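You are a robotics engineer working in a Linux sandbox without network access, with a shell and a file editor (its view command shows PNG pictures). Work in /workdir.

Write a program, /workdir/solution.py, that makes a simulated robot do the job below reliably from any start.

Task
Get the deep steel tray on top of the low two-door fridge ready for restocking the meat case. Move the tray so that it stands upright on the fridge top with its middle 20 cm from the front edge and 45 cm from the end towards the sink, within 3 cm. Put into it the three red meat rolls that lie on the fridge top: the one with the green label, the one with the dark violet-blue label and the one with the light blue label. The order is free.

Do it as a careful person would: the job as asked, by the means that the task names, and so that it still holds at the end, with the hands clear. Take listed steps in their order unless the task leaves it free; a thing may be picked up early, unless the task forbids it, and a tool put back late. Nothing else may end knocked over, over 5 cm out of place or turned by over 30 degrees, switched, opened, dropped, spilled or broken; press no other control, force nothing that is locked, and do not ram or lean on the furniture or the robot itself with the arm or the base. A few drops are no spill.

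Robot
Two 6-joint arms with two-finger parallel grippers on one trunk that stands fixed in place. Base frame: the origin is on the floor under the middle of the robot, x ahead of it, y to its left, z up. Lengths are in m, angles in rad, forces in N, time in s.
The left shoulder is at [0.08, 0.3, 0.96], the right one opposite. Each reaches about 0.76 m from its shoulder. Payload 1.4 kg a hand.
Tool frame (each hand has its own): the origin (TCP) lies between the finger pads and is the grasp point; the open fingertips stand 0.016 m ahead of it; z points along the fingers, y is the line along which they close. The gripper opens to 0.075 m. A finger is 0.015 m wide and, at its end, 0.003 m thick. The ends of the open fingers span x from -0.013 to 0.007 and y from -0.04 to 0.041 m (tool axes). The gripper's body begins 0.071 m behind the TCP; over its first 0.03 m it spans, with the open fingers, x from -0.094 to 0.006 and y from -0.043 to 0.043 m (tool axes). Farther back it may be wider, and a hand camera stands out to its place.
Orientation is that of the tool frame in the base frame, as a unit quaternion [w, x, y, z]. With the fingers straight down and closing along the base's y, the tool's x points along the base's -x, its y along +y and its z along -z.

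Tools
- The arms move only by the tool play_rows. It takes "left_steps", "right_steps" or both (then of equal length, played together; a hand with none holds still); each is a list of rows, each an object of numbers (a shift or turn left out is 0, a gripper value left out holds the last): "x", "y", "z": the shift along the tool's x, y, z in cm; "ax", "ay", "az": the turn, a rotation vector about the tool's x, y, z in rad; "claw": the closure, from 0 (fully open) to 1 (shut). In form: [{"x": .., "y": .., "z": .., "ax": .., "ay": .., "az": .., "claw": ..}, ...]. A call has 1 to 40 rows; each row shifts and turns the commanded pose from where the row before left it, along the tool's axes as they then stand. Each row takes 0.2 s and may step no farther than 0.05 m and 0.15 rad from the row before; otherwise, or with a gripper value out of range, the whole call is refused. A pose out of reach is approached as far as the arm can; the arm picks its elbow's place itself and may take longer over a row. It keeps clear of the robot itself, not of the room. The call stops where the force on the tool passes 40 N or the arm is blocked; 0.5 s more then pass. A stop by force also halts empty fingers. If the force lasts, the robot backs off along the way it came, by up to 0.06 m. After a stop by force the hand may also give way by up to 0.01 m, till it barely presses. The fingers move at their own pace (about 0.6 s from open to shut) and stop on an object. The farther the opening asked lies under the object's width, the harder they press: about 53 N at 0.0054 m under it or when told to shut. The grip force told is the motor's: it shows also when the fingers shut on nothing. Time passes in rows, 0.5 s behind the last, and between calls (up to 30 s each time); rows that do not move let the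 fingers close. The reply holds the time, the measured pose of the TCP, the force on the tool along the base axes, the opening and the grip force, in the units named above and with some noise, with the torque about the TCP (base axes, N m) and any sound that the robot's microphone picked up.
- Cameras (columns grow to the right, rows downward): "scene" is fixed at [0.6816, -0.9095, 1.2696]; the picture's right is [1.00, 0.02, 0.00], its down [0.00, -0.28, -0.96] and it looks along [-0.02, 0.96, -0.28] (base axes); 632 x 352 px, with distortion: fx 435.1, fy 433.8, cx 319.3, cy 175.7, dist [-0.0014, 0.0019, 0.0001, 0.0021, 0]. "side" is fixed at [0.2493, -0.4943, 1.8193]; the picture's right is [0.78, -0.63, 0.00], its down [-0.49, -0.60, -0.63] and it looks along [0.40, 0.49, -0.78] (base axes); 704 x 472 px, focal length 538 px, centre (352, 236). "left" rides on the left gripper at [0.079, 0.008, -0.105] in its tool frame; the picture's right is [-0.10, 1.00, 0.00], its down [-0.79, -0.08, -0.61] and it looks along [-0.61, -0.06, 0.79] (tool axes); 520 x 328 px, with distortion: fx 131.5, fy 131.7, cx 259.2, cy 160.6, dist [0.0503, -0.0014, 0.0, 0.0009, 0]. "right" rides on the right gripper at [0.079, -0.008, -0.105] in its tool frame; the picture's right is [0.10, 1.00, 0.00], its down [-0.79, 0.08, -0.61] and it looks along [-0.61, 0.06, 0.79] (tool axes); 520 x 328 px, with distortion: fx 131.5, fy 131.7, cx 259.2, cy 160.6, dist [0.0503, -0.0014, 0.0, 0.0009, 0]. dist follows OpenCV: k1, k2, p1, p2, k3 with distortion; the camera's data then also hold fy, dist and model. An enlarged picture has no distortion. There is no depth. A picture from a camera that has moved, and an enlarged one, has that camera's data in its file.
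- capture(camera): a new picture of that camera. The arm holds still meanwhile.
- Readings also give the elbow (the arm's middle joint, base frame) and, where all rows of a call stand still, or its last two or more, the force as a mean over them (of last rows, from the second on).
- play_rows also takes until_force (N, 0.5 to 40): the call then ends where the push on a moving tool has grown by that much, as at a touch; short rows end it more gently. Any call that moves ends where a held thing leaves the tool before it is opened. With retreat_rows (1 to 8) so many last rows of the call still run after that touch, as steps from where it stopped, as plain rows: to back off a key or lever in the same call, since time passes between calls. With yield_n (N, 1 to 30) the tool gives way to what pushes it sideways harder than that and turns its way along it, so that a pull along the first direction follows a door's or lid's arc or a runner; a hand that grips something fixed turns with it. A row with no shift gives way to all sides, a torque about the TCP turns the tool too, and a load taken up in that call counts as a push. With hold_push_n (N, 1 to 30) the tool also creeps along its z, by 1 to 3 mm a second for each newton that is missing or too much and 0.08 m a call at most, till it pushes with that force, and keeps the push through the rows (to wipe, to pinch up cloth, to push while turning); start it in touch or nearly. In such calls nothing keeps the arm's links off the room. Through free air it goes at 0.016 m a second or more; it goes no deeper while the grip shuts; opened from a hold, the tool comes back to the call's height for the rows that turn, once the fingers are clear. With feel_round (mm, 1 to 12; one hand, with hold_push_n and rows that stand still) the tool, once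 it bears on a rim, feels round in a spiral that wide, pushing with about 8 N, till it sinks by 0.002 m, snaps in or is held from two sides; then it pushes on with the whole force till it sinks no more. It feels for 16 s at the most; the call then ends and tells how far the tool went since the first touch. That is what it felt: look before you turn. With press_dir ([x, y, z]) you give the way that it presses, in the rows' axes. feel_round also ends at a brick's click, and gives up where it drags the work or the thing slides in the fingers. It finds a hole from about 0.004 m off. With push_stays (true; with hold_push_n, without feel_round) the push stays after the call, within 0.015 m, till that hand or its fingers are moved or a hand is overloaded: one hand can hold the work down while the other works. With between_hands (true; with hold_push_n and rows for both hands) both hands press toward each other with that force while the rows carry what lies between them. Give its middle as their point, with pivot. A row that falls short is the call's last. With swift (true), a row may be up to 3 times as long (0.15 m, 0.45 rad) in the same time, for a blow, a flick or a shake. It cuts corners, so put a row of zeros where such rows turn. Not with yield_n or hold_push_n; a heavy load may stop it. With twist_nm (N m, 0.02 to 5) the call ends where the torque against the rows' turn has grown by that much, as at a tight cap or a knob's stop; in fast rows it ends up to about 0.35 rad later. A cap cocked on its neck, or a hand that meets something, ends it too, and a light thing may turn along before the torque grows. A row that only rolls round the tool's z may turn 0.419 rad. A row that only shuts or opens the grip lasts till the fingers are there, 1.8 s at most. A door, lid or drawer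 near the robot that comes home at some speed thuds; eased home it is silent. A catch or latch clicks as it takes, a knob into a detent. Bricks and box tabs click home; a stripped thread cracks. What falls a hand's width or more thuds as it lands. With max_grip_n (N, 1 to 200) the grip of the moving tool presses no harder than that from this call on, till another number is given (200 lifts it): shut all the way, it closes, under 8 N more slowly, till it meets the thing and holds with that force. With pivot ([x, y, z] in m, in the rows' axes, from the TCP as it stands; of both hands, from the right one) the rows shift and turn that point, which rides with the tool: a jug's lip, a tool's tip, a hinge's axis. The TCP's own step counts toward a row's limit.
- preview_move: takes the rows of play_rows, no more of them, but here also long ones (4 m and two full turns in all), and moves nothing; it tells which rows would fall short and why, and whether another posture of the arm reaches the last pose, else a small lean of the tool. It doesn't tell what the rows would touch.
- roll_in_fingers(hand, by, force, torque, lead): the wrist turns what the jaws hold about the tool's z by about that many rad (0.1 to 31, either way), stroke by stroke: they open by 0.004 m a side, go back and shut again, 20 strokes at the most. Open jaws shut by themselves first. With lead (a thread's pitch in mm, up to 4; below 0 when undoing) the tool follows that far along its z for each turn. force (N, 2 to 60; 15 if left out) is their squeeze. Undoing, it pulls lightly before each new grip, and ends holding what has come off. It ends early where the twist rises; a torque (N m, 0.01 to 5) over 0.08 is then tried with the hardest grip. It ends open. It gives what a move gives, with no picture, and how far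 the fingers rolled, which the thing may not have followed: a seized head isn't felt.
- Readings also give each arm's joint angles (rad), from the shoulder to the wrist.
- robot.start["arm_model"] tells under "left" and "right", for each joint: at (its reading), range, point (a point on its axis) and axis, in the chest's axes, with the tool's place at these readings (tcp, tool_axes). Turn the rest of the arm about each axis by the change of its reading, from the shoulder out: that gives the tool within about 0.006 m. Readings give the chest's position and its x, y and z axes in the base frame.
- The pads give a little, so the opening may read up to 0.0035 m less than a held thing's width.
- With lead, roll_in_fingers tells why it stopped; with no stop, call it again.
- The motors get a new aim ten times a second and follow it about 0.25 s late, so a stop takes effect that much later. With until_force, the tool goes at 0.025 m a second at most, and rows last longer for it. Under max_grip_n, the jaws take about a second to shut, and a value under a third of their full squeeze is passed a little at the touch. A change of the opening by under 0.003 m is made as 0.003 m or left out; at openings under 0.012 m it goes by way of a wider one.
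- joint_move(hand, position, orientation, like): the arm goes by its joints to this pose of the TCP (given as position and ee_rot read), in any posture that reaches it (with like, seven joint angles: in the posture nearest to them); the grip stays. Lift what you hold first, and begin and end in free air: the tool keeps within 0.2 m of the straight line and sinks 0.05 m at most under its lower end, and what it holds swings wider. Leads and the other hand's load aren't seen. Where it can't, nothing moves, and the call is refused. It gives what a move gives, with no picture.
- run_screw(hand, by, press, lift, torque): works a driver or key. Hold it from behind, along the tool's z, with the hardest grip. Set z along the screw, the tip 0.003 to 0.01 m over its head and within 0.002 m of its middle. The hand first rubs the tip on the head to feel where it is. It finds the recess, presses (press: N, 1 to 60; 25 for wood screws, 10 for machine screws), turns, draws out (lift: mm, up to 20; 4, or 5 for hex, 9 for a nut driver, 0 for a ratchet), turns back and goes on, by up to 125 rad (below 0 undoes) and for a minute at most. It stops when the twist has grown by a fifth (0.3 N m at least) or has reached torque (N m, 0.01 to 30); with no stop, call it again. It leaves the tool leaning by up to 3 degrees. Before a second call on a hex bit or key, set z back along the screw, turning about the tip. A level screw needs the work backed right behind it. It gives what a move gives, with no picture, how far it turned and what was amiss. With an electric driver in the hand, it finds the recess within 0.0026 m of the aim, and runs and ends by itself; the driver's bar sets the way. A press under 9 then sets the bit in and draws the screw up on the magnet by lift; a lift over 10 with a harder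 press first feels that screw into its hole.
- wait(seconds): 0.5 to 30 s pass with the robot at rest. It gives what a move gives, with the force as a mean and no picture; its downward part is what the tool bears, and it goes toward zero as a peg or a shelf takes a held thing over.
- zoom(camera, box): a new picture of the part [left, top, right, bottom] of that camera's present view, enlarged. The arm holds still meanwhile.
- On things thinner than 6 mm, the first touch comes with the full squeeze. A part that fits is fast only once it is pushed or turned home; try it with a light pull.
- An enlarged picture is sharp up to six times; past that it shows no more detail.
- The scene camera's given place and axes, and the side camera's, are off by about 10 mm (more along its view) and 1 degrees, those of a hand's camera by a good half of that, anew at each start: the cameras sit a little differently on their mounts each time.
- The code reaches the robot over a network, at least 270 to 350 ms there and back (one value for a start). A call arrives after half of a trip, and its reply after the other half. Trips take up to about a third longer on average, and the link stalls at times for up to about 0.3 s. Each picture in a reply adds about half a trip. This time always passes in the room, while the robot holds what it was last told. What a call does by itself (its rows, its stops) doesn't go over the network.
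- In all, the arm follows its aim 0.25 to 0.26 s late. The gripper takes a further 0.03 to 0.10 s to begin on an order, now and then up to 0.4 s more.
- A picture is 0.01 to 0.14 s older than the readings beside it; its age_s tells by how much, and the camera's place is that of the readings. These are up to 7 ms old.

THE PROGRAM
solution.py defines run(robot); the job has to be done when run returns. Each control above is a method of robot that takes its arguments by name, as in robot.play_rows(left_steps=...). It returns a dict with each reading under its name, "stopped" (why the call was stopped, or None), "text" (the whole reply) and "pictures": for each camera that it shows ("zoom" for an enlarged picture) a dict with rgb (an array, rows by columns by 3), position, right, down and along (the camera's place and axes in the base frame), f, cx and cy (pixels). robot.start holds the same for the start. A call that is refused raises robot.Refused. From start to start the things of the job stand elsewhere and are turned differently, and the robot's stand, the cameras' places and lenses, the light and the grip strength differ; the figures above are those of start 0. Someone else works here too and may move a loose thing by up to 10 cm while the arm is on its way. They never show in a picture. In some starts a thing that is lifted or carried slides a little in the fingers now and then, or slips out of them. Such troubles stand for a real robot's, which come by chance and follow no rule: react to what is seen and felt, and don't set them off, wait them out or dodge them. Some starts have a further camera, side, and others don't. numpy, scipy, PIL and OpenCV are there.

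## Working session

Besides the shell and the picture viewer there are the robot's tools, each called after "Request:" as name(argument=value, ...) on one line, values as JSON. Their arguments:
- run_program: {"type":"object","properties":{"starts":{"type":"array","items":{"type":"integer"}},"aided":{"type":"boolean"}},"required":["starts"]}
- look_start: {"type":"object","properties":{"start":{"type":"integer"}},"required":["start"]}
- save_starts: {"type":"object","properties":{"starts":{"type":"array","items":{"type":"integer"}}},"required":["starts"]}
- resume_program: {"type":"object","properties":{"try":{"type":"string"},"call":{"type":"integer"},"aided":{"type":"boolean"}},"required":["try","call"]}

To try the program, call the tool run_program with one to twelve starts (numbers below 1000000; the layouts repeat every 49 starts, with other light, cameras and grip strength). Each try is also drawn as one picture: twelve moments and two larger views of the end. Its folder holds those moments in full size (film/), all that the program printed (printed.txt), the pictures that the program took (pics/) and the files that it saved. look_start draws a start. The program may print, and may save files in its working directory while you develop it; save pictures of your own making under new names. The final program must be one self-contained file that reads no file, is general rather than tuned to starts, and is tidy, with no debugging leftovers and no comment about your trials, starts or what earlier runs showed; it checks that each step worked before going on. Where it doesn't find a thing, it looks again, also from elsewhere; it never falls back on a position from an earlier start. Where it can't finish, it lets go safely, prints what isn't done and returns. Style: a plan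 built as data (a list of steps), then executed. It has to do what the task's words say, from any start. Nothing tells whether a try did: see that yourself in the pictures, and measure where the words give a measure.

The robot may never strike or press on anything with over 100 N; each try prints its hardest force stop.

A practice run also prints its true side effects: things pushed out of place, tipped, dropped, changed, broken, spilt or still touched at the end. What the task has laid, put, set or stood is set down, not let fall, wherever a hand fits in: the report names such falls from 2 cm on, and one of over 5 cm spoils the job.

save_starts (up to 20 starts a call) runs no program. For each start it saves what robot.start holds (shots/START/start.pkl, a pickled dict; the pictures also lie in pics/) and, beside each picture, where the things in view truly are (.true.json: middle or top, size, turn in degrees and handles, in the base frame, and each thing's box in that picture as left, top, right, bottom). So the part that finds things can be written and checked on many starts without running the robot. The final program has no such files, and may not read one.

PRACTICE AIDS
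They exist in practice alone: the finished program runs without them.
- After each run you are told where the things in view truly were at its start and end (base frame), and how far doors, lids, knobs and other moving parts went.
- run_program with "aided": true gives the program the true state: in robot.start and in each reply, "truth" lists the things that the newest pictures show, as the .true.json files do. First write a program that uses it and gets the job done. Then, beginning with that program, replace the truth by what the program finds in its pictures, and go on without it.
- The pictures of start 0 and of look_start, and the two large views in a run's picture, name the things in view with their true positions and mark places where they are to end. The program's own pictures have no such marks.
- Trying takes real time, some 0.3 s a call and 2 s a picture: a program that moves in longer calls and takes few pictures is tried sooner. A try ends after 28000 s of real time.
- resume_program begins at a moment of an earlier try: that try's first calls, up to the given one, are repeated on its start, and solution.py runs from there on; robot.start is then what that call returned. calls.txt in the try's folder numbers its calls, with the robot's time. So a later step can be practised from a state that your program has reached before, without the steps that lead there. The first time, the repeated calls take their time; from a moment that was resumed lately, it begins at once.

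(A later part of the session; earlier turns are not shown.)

Request:
run_program(starts=[11207,10486,12345,13579,14862,15930,16444,17029])

```text
start 11207: the program ran to its end; ended at 1239 s after 412 calls; force stops 0; side effects: none; picture: runs/028_start11207/film.png
truly, at the start (base frame, m): steel pan middle [0.683, 0.256, 0.92], turned -90.0 degrees; bench fridge top top [0.748, 0.08, 0.87], turned -90.0 degrees; one-pound lean beef roll middle [0.615, -0.306, 0.901], turned 40.0 degrees; one-pound ground sirloin roll middle [0.485, -0.107, 0.901], turned -133.0 degrees; one-pound ground round roll middle [0.822, -0.301, 0.901], turned -83.0 degrees; left bench fridge door middle [0.42, 0.303, 0.546], turned to 0.0 degrees (shut 0.0, open 105.0); right bench fridge door middle [0.42, -0.143, 0.546], turned to 0.0 degrees (shut 0.0, open 105.0)
truly, at the end (base frame, m): steel pan middle [0.604, 0.081, 0.92], turned -88.0 degrees; bench fridge top top [0.748, 0.08, 0.87], turned -90.0 degrees; one-pound lean beef roll middle [0.588, 0.175, 0.905], turned -9.0 degrees; one-pound ground sirloin roll middle [0.602, -0.021, 0.905], turned 7.0 degrees; one-pound ground round roll middle [0.595, 0.049, 0.905], turned 14.0 degrees
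truly, parts that move: left bench fridge door turns from 0 (shut) to 105 (open) degrees: 0 at the start, 0 to 0 on the way, 0 at the end; right bench fridge door turns from 0 (shut) to 105 (open) degrees: 0 at the start, 0 to 0 on the way, 0 at the end; lid release turns from 0 (shut) to 14 (open) degrees: -0 at the start, -0 to -0 on the way, -0 at the end
The tray is at its place with the three rolls in it.

start 10486: the program ran to its end; ended at 481 s after 221 calls; force stops 0; side effects: none; picture: runs/028_start10486/film.png
truly, at the start (base frame, m): steel pan middle [0.627, 0.284, 0.92], turned -90.0 degrees; bench fridge top top [0.698, 0.13, 0.87], turned -90.0 degrees; one-pound lean beef roll middle [0.56, -0.253, 0.901], turned -55.0 degrees; one-pound ground sirloin roll middle [0.404, -0.126, 0.901], turned 99.0 degrees; one-pound ground round roll middle [0.753, -0.152, 0.901], turned -13.0 degrees; left bench fridge door middle [0.37, 0.353, 0.546], turned to 0.0 degrees (shut 0.0, open 105.0); right bench fridge door middle [0.37, -0.093, 0.546], turned to 0.0 degrees (shut 0.0, open 105.0)
truly, at the end (base frame, m): steel pan middle [0.546, 0.136, 0.92], turned -90.0 degrees; bench fridge top top [0.698, 0.13, 0.87], turned -90.0 degrees; one-pound lean beef roll middle [0.546, 0.221, 0.905], turned -4.0 degrees; one-pound ground sirloin roll middle [0.553, 0.044, 0.905], turned -176.0 degrees; one-pound ground round roll middle [0.543, 0.121, 0.905], turned 2.0 degrees
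truly, parts that move: left bench fridge door turns from 0 (shut) to 105 (open) degrees: 0 at the start, 0 to 0 on the way, 0 at the end; right bench fridge door turns from 0 (shut) to 105 (open) degrees: 0 at the start, 0 to 0 on the way, 0 at the end
The tray is at its place with the three rolls in it.

start 12345: the program ran to its end; ended at 552 s after 253 calls; force stops 0; side effects: none; picture: runs/028_start12345/film.png
truly, at the start (base frame, m): steel pan middle [0.45, 0.21, 0.92], turned -90.0 degrees; bench fridge top top [0.698, 0.13, 0.87], turned -90.0 degrees; one-pound lean beef roll middle [0.516, -0.239, 0.901], turned 3.0 degrees; one-pound ground sirloin roll middle [0.555, -0.053, 0.901], turned -33.0 degrees; one-pound ground round roll middle [0.721, -0.248, 0.901], turned -170.0 degrees; right bench fridge door middle [0.37, -0.093, 0.546], turned to 0.0 degrees (shut 0.0, open 105.0)
truly, at the end (base frame, m): steel pan middle [0.548, 0.135, 0.92], turned -91.0 degrees; bench fridge top top [0.698, 0.13, 0.87], turned -90.0 degrees; one-pound lean beef roll middle [0.543, 0.037, 0.905], turned 6.0 degrees; one-pound ground sirloin roll middle [0.549, 0.225, 0.905], turned -4.0 degrees; one-pound ground round roll middle [0.544, 0.115, 0.905], turned 3.0 degrees
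truly, parts that move: right bench fridge door turns from 0 (shut) to 105 (open) degrees: 0 at the start, 0 to 0 on the way, 0 at the end; left bench fridge door turns from 0 (shut) to 105 (open) degrees: 0 at the start, 0 to 0 on the way, 0 at the end; lid release turns from 0 (shut) to 14 (open) degrees: -0 at the start, -0 to -0 on the way, -0 at the end
The tray is at its place with the three rolls in it.

start 13579: the program ran to its end; ended at 535 s after 237 calls; force stops 0; side effects: none; picture: runs/028_start13579/film.png
truly, at the start (base frame, m): steel pan middle [0.731, 0.174, 0.92], turned -90.0 degrees; bench fridge top top [0.748, 0.08, 0.87], turned -90.0 degrees; one-pound lean beef roll middle [0.547, -0.242, 0.901], turned 90.0 degrees; one-pound ground sirloin roll middle [0.448, -0.115, 0.901], turned 97.0 degrees; one-pound ground round roll middle [0.768, -0.241, 0.901], turned -111.0 degrees; left bench fridge door middle [0.42, 0.303, 0.546], turned to 0.0 degrees (shut 0.0, open 105.0); right bench fridge door middle [0.42, -0.143, 0.546], turned to 0.0 degrees (shut 0.0, open 105.0)
truly, at the end (base frame, m): steel pan middle [0.599, 0.081, 0.92], turned -91.0 degrees; bench fridge top top [0.748, 0.08, 0.87], turned -90.0 degrees; one-pound lean beef roll middle [0.589, 0.177, 0.905], turned -11.0 degrees; one-pound ground sirloin roll middle [0.594, -0.016, 0.905], turned -178.0 degrees; one-pound ground round roll middle [0.594, 0.102, 0.905], turned 167.0 degrees
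truly, parts that move: left bench fridge door turns from 0 (shut) to 105 (open) degrees: 0 at the start, 0 to 0 on the way, 0 at the end; right bench fridge door turns from 0 (shut) to 105 (open) degrees: 0 at the start, 0 to 0 on the way, 0 at the end; lid release turns from 0 (shut) to 14 (open) degrees: -0 at the start, -0 to -0 on the way, -0 at the end
The tray is at its place with the three rolls in it.

start 14862: the program ran to its end; ended at 698 s after 290 calls; force stops 0; side effects: none; picture: runs/028_start14862/film.png
truly, at the start (base frame, m): steel pan middle [0.648, 0.294, 0.92], turned -90.0 degrees; bench fridge top top [0.698, 0.13, 0.87], turned -90.0 degrees; one-pound lean beef roll middle [0.561, -0.26, 0.901], turned 145.0 degrees; one-pound ground sirloin roll middle [0.514, -0.047, 0.901], turned -140.0 degrees; one-pound ground round roll middle [0.765, -0.192, 0.901], turned -77.0 degrees; left bench fridge door middle [0.37, 0.353, 0.546], turned to 0.0 degrees (shut 0.0, open 105.0); right bench fridge door middle [0.37, -0.093, 0.546], turned to 0.0 degrees (shut 0.0, open 105.0)
truly, at the end (base frame, m): steel pan middle [0.552, 0.138, 0.92], turned -88.0 degrees; bench fridge top top [0.698, 0.13, 0.87], turned -90.0 degrees; one-pound lean beef roll middle [0.537, 0.23, 0.905], turned 176.0 degrees; one-pound ground sirloin roll middle [0.553, 0.055, 0.905], turned 179.0 degrees; one-pound ground round roll middle [0.551, 0.144, 0.905], turned -1.0 degrees
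truly, parts that move: left bench fridge door turns from 0 (shut) to 105 (open) degrees: 0 at the start, 0 to 0 on the way, 0 at the end; right bench fridge door turns from 0 (shut) to 105 (open) degrees: 0 at the start, 0 to 0 on the way, 0 at the end
The tray is at its place with the three rolls in it.

start 15930: the program ran to its end; ended at 622 s after 281 calls; force stops 0; side effects: none; picture: runs/028_start15930/film.png
truly, at the start (base frame, m): steel pan middle [0.594, 0.349, 0.92], turned -90.0 degrees; bench fridge top top [0.698, 0.13, 0.87], turned -90.0 degrees; one-pound lean beef roll middle [0.604, -0.205, 0.901], turned -105.0 degrees; one-pound ground sirloin roll middle [0.431, -0.196, 0.901], turned -167.0 degrees; one-pound ground round roll middle [0.836, -0.222, 0.901], turned 9.0 degrees; left bench fridge door middle [0.37, 0.353, 0.546], turned to 0.0 degrees (shut 0.0, open 105.0); right bench fridge door middle [0.37, -0.093, 0.546], turned to 0.0 degrees (shut 0.0, open 105.0)
truly, at the end (base frame, m): steel pan middle [0.551, 0.135, 0.92], turned -85.0 degrees; bench fridge top top [0.698, 0.13, 0.87], turned -90.0 degrees; one-pound lean beef roll middle [0.552, 0.223, 0.905], turned -173.0 degrees; one-pound ground sirloin roll middle [0.553, 0.027, 0.905], turned -175.0 degrees; one-pound ground round roll middle [0.552, 0.097, 0.905], turned 13.0 degrees
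truly, parts that move: left bench fridge door turns from 0 (shut) to 105 (open) degrees: 0 at the start, 0 to 0 on the way, 0 at the end; right bench fridge door turns from 0 (shut) to 105 (open) degrees: 0 at the start, 0 to 0 on the way, 0 at the end
The tray is at its place with the three rolls in it.

start 16444: the program ran to its end; ended at 508 s after 233 calls; force stops 0; side effects: none; picture: runs/028_start16444/film.png
truly, at the start (base frame, m): steel pan middle [0.548, 0.324, 0.92], turned -90.0 degrees; bench fridge top top [0.698, 0.13, 0.87], turned -90.0 degrees; one-pound lean beef roll middle [0.515, -0.21, 0.901], turned 88.0 degrees; one-pound ground sirloin roll middle [0.418, -0.16, 0.901], turned 81.0 degrees; one-pound ground round roll middle [0.666, -0.191, 0.901], turned 113.0 degrees; left bench fridge door middle [0.37, 0.353, 0.546], turned to 0.0 degrees (shut 0.0, open 105.0); right bench fridge door middle [0.37, -0.093, 0.546], turned to 0.0 degrees (shut 0.0, open 105.0)
truly, at the end (base frame, m): steel pan middle [0.553, 0.131, 0.92], turned -86.0 degrees; bench fridge top top [0.698, 0.13, 0.87], turned -90.0 degrees; one-pound lean beef roll middle [0.557, 0.033, 0.905], turned 14.0 degrees; one-pound ground sirloin roll middle [0.544, 0.225, 0.905], turned -177.0 degrees; one-pound ground round roll middle [0.548, 0.132, 0.905], turned 2.0 degrees
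truly, parts that move: left bench fridge door turns from 0 (shut) to 105 (open) degrees: 0 at the start, 0 to 0 on the way, 0 at the end; right bench fridge door turns from 0 (shut) to 105 (open) degrees: 0 at the start, 0 to 0 on the way, 0 at the end
The tray is at its place with the three rolls in it.

start 17029: the program ran to its end; ended at 954 s after 351 calls; force stops 0; side effects: none; picture: runs/028_start17029/film.png
truly, at the start (base frame, m): steel pan middle [0.671, 0.212, 0.92], turned -90.0 degrees; bench fridge top top [0.748, 0.18, 0.87], turned -90.0 degrees; one-pound lean beef roll middle [0.508, -0.136, 0.901], turned 95.0 degrees; one-pound ground sirloin roll middle [0.435, 0.057, 0.901], turned 76.0 degrees; one-pound ground round roll middle [0.813, -0.105, 0.901], turned -107.0 degrees; left bench fridge door middle [0.42, 0.403, 0.546], turned to 0.0 degrees (shut 0.0, open 105.0); right bench fridge door middle [0.42, -0.043, 0.546], turned to 0.0 degrees (shut 0.0, open 105.0)
truly, at the end (base frame, m): steel pan middle [0.6, 0.188, 0.92], turned -88.0 degrees; bench fridge top top [0.748, 0.18, 0.87], turned -90.0 degrees; one-pound lean beef roll middle [0.595, 0.085, 0.905], turned -174.0 degrees; one-pound ground sirloin roll middle [0.586, 0.281, 0.905], turned 177.0 degrees; one-pound ground round roll middle [0.587, 0.158, 0.905], turned -169.0 degrees
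truly, parts that move: left bench fridge door turns from 0 (shut) to 105 (open) degrees: 0 at the start, 0 to 0 on the way, 0 at the end; right bench fridge door turns from 0 (shut) to 105 (open) degrees: 0 at the start, 0 to 0 on the way, 0 at the end
The tray is at its place with the three rolls in it.
```

Request:
run_program(starts=[24501,29409,34312,39219,44123,49038,53941,58844])

```text
start 24501: the program ran to its end; ended at 427 s after 203 calls; force stops 0; side effects: none; picture: runs/029_start24501/film.png
truly, at the start (base frame, m): steel pan middle [0.65, 0.204, 0.92], turned -90.0 degrees; bench fridge top top [0.698, 0.13, 0.87], turned -90.0 degrees; one-pound lean beef roll middle [0.483, -0.131, 0.901], turned -87.0 degrees; one-pound ground sirloin roll middle [0.373, -0.09, 0.901], turned -90.0 degrees; one-pound ground round roll middle [0.731, -0.217, 0.901], turned -115.0 degrees; left bench fridge door middle [0.37, 0.353, 0.546], turned to 0.0 degrees (shut 0.0, open 105.0); right bench fridge door middle [0.37, -0.093, 0.546], turned to 0.0 degrees (shut 0.0, open 105.0)
truly, at the end (base frame, m): steel pan middle [0.544, 0.134, 0.92], turned -91.0 degrees; bench fridge top top [0.698, 0.13, 0.87], turned -90.0 degrees; one-pound lean beef roll middle [0.549, 0.228, 0.905], turned -1.0 degrees; one-pound ground sirloin roll middle [0.547, 0.031, 0.905], turned -2.0 degrees; one-pound ground round roll middle [0.551, 0.111, 0.905], turned 177.0 degrees
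truly, parts that move: left bench fridge door turns from 0 (shut) to 105 (open) degrees: 0 at the start, 0 to 0 on the way, 0 at the end; right bench fridge door turns from 0 (shut) to 105 (open) degrees: 0 at the start, 0 to 0 on the way, 0 at the end
The tray is at its place with the three rolls in it.

start 29409: the program ran to its end; ended at 884 s after 314 calls; force stops 0; side effects: none; picture: runs/029_start29409/film.png
truly, at the start (base frame, m): steel pan middle [0.561, 0.207, 0.92], turned -90.0 degrees; bench fridge top top [0.648, 0.08, 0.87], turned -90.0 degrees; one-pound lean beef roll middle [0.531, -0.268, 0.901], turned 3.0 degrees; one-pound ground sirloin roll middle [0.409, -0.056, 0.901], turned 52.0 degrees; one-pound ground round roll middle [0.778, -0.258, 0.901], turned -4.0 degrees
truly, at the end (base frame, m): steel pan middle [0.5, 0.083, 0.92], turned -87.0 degrees; bench fridge top top [0.648, 0.08, 0.87], turned -90.0 degrees; one-pound lean beef roll middle [0.498, 0.161, 0.905], turned -2.0 degrees; one-pound ground sirloin roll middle [0.498, -0.017, 0.905], turned -176.0 degrees; one-pound ground round roll middle [0.499, 0.065, 0.905], turned 9.0 degrees
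truly, parts that move: lid release turns from 0 (shut) to 14 (open) degrees: -0 at the start, -0 to -0 on the way, -0 at the end; left bench fridge door turns from 0 (shut) to 105 (open) degrees: 0 at the start, 0 to 0 on the way, 0 at the end; right bench fridge door turns from 0 (shut) to 105 (open) degrees: 0 at the start, 0 to 0 on the way, 0 at the end
The tray is at its place with the three rolls in it.

start 34312: the program ran to its end; ended at 884 s after 306 calls; force stops 0; side effects: none; picture: runs/029_start34312/film.png
truly, at the start (base frame, m): steel pan middle [0.664, 0.235, 0.92], turned -90.0 degrees; bench fridge top top [0.648, 0.13, 0.87], turned -90.0 degrees; one-pound lean beef roll middle [0.542, -0.242, 0.901], turned 82.0 degrees; one-pound ground sirloin roll middle [0.387, -0.234, 0.901], turned 168.0 degrees; one-pound ground round roll middle [0.783, -0.219, 0.901], turned 16.0 degrees; log card middle [0.5, 0.76, 0.88], turned -86.0 degrees; right bench fridge door middle [0.32, -0.093, 0.546], turned to 0.0 degrees (shut 0.0, open 105.0)
truly, at the end (base frame, m): steel pan middle [0.491, 0.131, 0.92], turned -91.0 degrees; bench fridge top top [0.648, 0.13, 0.87], turned -90.0 degrees; one-pound lean beef roll middle [0.491, 0.205, 0.905], turned 0.0 degrees; one-pound ground sirloin roll middle [0.488, 0.028, 0.905], turned 176.0 degrees; one-pound ground round roll middle [0.491, 0.113, 0.905], turned 0.0 degrees
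truly, parts that move: right bench fridge door turns from 0 (shut) to 105 (open) degrees: 0 at the start, 0 to 0 on the way, 0 at the end; left bench fridge door turns from 0 (shut) to 105 (open) degrees: 0 at the start, 0 to 0 on the way, 0 at the end
The tray is at its place with the three rolls in it.

start 39219: the program ran to its end; ended at 500 s after 223 calls; force stops 0; side effects: none; picture: runs/029_start39219/film.png
truly, at the start (base frame, m): steel pan middle [0.588, 0.217, 0.92], turned -90.0 degrees; bench fridge top top [0.648, 0.08, 0.87], turned -90.0 degrees; one-pound lean beef roll middle [0.474, -0.267, 0.901], turned -88.0 degrees; one-pound ground sirloin roll middle [0.359, -0.085, 0.901], turned -3.0 degrees; one-pound ground round roll middle [0.695, -0.28, 0.901], turned 94.0 degrees
truly, at the end (base frame, m): steel pan middle [0.5, 0.086, 0.92], turned -88.0 degrees; bench fridge top top [0.648, 0.08, 0.87], turned -90.0 degrees; one-pound lean beef roll middle [0.495, 0.172, 0.905], turned -180.0 degrees; one-pound ground sirloin roll middle [0.51, -0.008, 0.905], turned 2.0 degrees; one-pound ground round roll middle [0.499, 0.069, 0.905], turned -180.0 degrees
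truly, parts that move: lid release turns from 0 (shut) to 14 (open) degrees: -0 at the start, -0 to -0 on the way, -0 at the end; left bench fridge door turns from 0 (shut) to 105 (open) degrees: 0 at the start, 0 to 0 on the way, 0 at the end; right bench fridge door turns from 0 (shut) to 105 (open) degrees: 0 at the start, 0 to 0 on the way, 0 at the end
The tray is at its place with the three rolls in it.

start 44123: the program ran to its end; ended at 444 s after 202 calls; force stops 0; side effects: none; picture: runs/029_start44123/film.png
truly, at the start (base frame, m): steel pan middle [0.508, 0.314, 0.92], turned -90.0 degrees; bench fridge top top [0.648, 0.18, 0.87], turned -90.0 degrees; one-pound lean beef roll middle [0.49, -0.196, 0.901], turned 61.0 degrees; one-pound ground sirloin roll middle [0.325, -0.148, 0.901], turned 95.0 degrees; one-pound ground round roll middle [0.707, -0.176, 0.901], turned -53.0 degrees
truly, at the end (base frame, m): steel pan middle [0.493, 0.181, 0.92], turned -89.0 degrees; bench fridge top top [0.648, 0.18, 0.87], turned -90.0 degrees; one-pound lean beef roll middle [0.513, 0.092, 0.905], turned 166.0 degrees; one-pound ground sirloin roll middle [0.506, 0.27, 0.905], turned -170.0 degrees; one-pound ground round roll middle [0.5, 0.175, 0.905], turned 1.0 degrees
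truly, parts that move: left bench fridge door turns from 0 (shut) to 105 (open) degrees: 0 at the start, 0 to 0 on the way, 0 at the end; right bench fridge door turns from 0 (shut) to 105 (open) degrees: 0 at the start, 0 to 0 on the way, 0 at the end
The tray is at its place with the three rolls in it.

start 49038: the program ran to its end; ended at 567 s after 245 calls; force stops 0; side effects: none; picture: runs/029_start49038/film.png
truly, at the start (base frame, m): steel pan middle [0.696, 0.138, 0.92], turned -90.0 degrees; bench fridge top top [0.698, 0.08, 0.87], turned -90.0 degrees; one-pound lean beef roll middle [0.595, -0.256, 0.901], turned 95.0 degrees; one-pound ground sirloin roll middle [0.583, -0.076, 0.901], turned -177.0 degrees; one-pound ground round roll middle [0.763, -0.268, 0.901], turned -163.0 degrees; left bench fridge door middle [0.37, 0.303, 0.546], turned to 0.0 degrees (shut 0.0, open 105.0); right bench fridge door middle [0.37, -0.143, 0.546], turned to 0.0 degrees (shut 0.0, open 105.0)
truly, at the end (base frame, m): steel pan middle [0.544, 0.083, 0.92], turned -93.0 degrees; bench fridge top top [0.698, 0.08, 0.87], turned -90.0 degrees; one-pound lean beef roll middle [0.552, 0.169, 0.905], turned -7.0 degrees; one-pound ground sirloin roll middle [0.559, -0.011, 0.905], turned 158.0 degrees; one-pound ground round roll middle [0.541, 0.087, 0.905], turned 173.0 degrees
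truly, parts that move: left bench fridge door turns from 0 (shut) to 105 (open) degrees: 0 at the start, 0 to 0 on the way, 0 at the end; right bench fridge door turns from 0 (shut) to 105 (open) degrees: 0 at the start, 0 to 0 on the way, 0 at the end; lid release turns from 0 (shut) to 14 (open) degrees: -0 at the start, -0 to -0 on the way, -0 at the end
While putting the light blue roll into the tray: something is in the right hand's way
The tray is at its place with the three rolls in it.

start 53941: the program ran to its end; ended at 452 s after 211 calls; force stops 0; side effects: none; picture: runs/029_start53941/film.png
truly, at the start (base frame, m): steel pan middle [0.614, 0.206, 0.92], turned -90.0 degrees; bench fridge top top [0.698, 0.13, 0.87], turned -90.0 degrees; one-pound lean beef roll middle [0.479, -0.194, 0.901], turned -86.0 degrees; one-pound ground sirloin roll middle [0.383, -0.09, 0.901], turned -90.0 degrees; one-pound ground round roll middle [0.655, -0.127, 0.901], turned -31.0 degrees; left bench fridge door middle [0.37, 0.353, 0.546], turned to 0.0 degrees (shut 0.0, open 105.0); right bench fridge door middle [0.37, -0.093, 0.546], turned to 0.0 degrees (shut 0.0, open 105.0)
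truly, at the end (base frame, m): steel pan middle [0.548, 0.136, 0.92], turned -90.0 degrees; bench fridge top top [0.698, 0.13, 0.87], turned -90.0 degrees; one-pound lean beef roll middle [0.545, 0.03, 0.905], turned -4.0 degrees; one-pound ground sirloin roll middle [0.553, 0.223, 0.905], turned -6.0 degrees; one-pound ground round roll middle [0.544, 0.112, 0.905], turned 0.0 degrees
truly, parts that move: left bench fridge door turns from 0 (shut) to 105 (open) degrees: 0 at the start, 0 to 0 on the way, 0 at the end; right bench fridge door turns from 0 (shut) to 105 (open) degrees: 0 at the start, 0 to 0 on the way, 0 at the end
The tray is at its place with the three rolls in it.

start 58844: the program ran to its end; ended at 589 s after 264 calls; force stops 0; side effects: none; picture: runs/029_start58844/film.png
truly, at the start (base frame, m): steel pan middle [0.719, 0.214, 0.92], turned -90.0 degrees; bench fridge top top [0.748, 0.18, 0.87], turned -90.0 degrees; one-pound lean beef roll middle [0.603, -0.205, 0.901], turned -169.0 degrees; one-pound ground sirloin roll middle [0.46, 0.044, 0.901], turned -4.0 degrees; one-pound ground round roll middle [0.809, -0.126, 0.901], turned 15.0 degrees; left bench fridge door middle [0.42, 0.403, 0.546], turned to 0.0 degrees (shut 0.0, open 105.0); right bench fridge door middle [0.42, -0.043, 0.546], turned to 0.0 degrees (shut 0.0, open 105.0)
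truly, at the end (base frame, m): steel pan middle [0.598, 0.186, 0.92], turned -91.0 degrees; bench fridge top top [0.748, 0.18, 0.87], turned -90.0 degrees; one-pound lean beef roll middle [0.587, 0.09, 0.905], turned 11.0 degrees; one-pound ground sirloin roll middle [0.585, 0.266, 0.905], turned -17.0 degrees; one-pound ground round roll middle [0.591, 0.163, 0.905], turned 15.0 degrees
truly, parts that move: left bench fridge door turns from 0 (shut) to 105 (open) degrees: 0 at the start, 0 to 0 on the way, 0 at the end; right bench fridge door turns from 0 (shut) to 105 (open) degrees: 0 at the start, 0 to 0 on the way, 0 at the end
The tray is at its place with the three rolls in it.
```

View /workdir/runs/029_start49038/film.png

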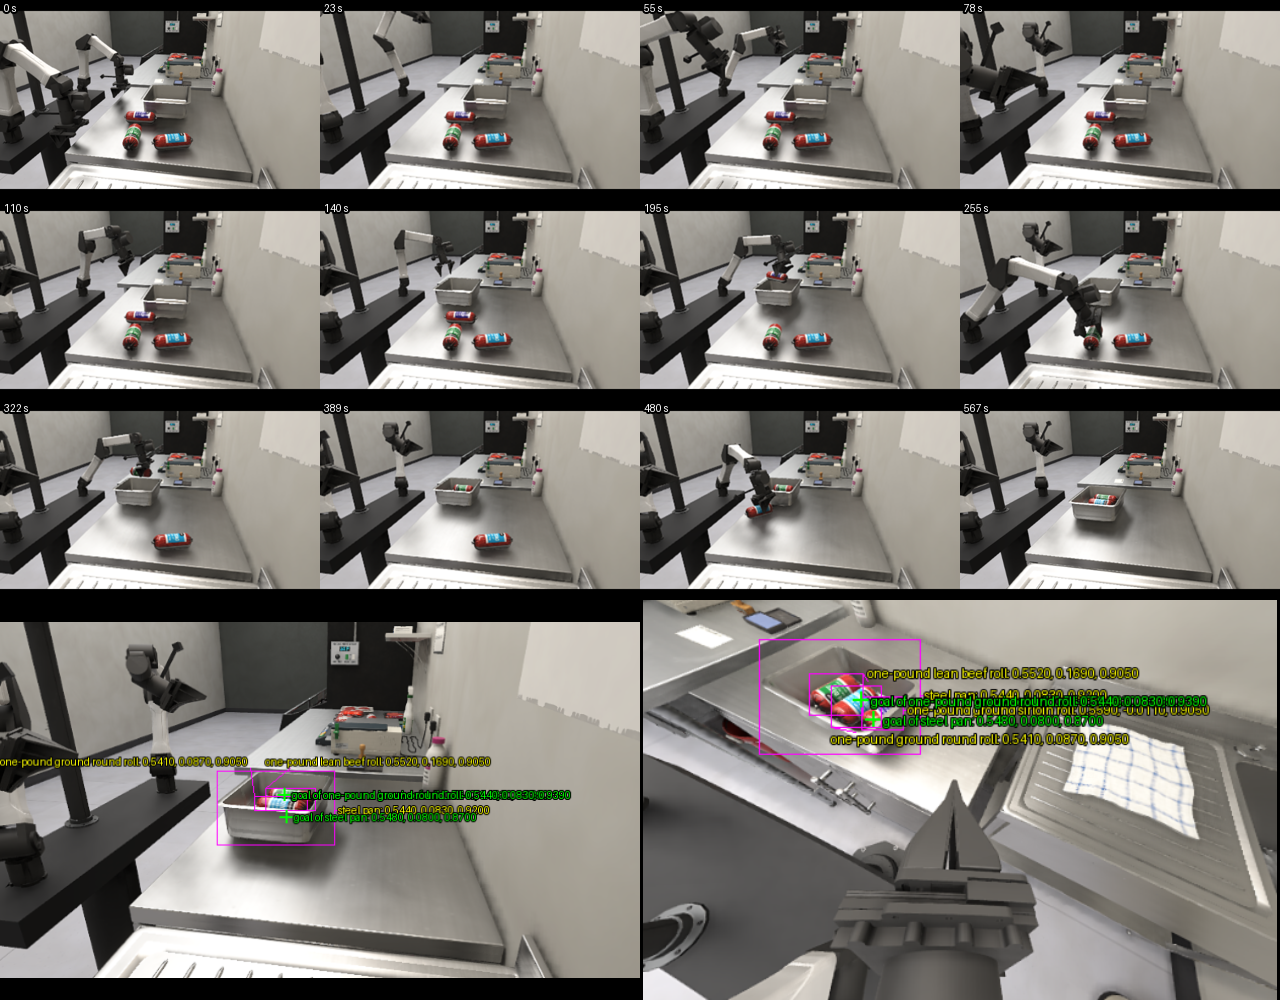

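```bash
cd /workdir && cmp solution.py runs/029_start49038/solution.py && cmp solution.py runs/028_start11207/solution.py && echo same; grep -n -i -E "open\(|imwrite|pickle|truth|debug|trial|crutch" solution.py; cat runs/02[89]_*/printed.txt | sort | uniq -c
```

```text
same
     16 The tray is at its place with the three rolls in it.
      1 While putting the light blue roll into the tray: something is in the right hand's way
```

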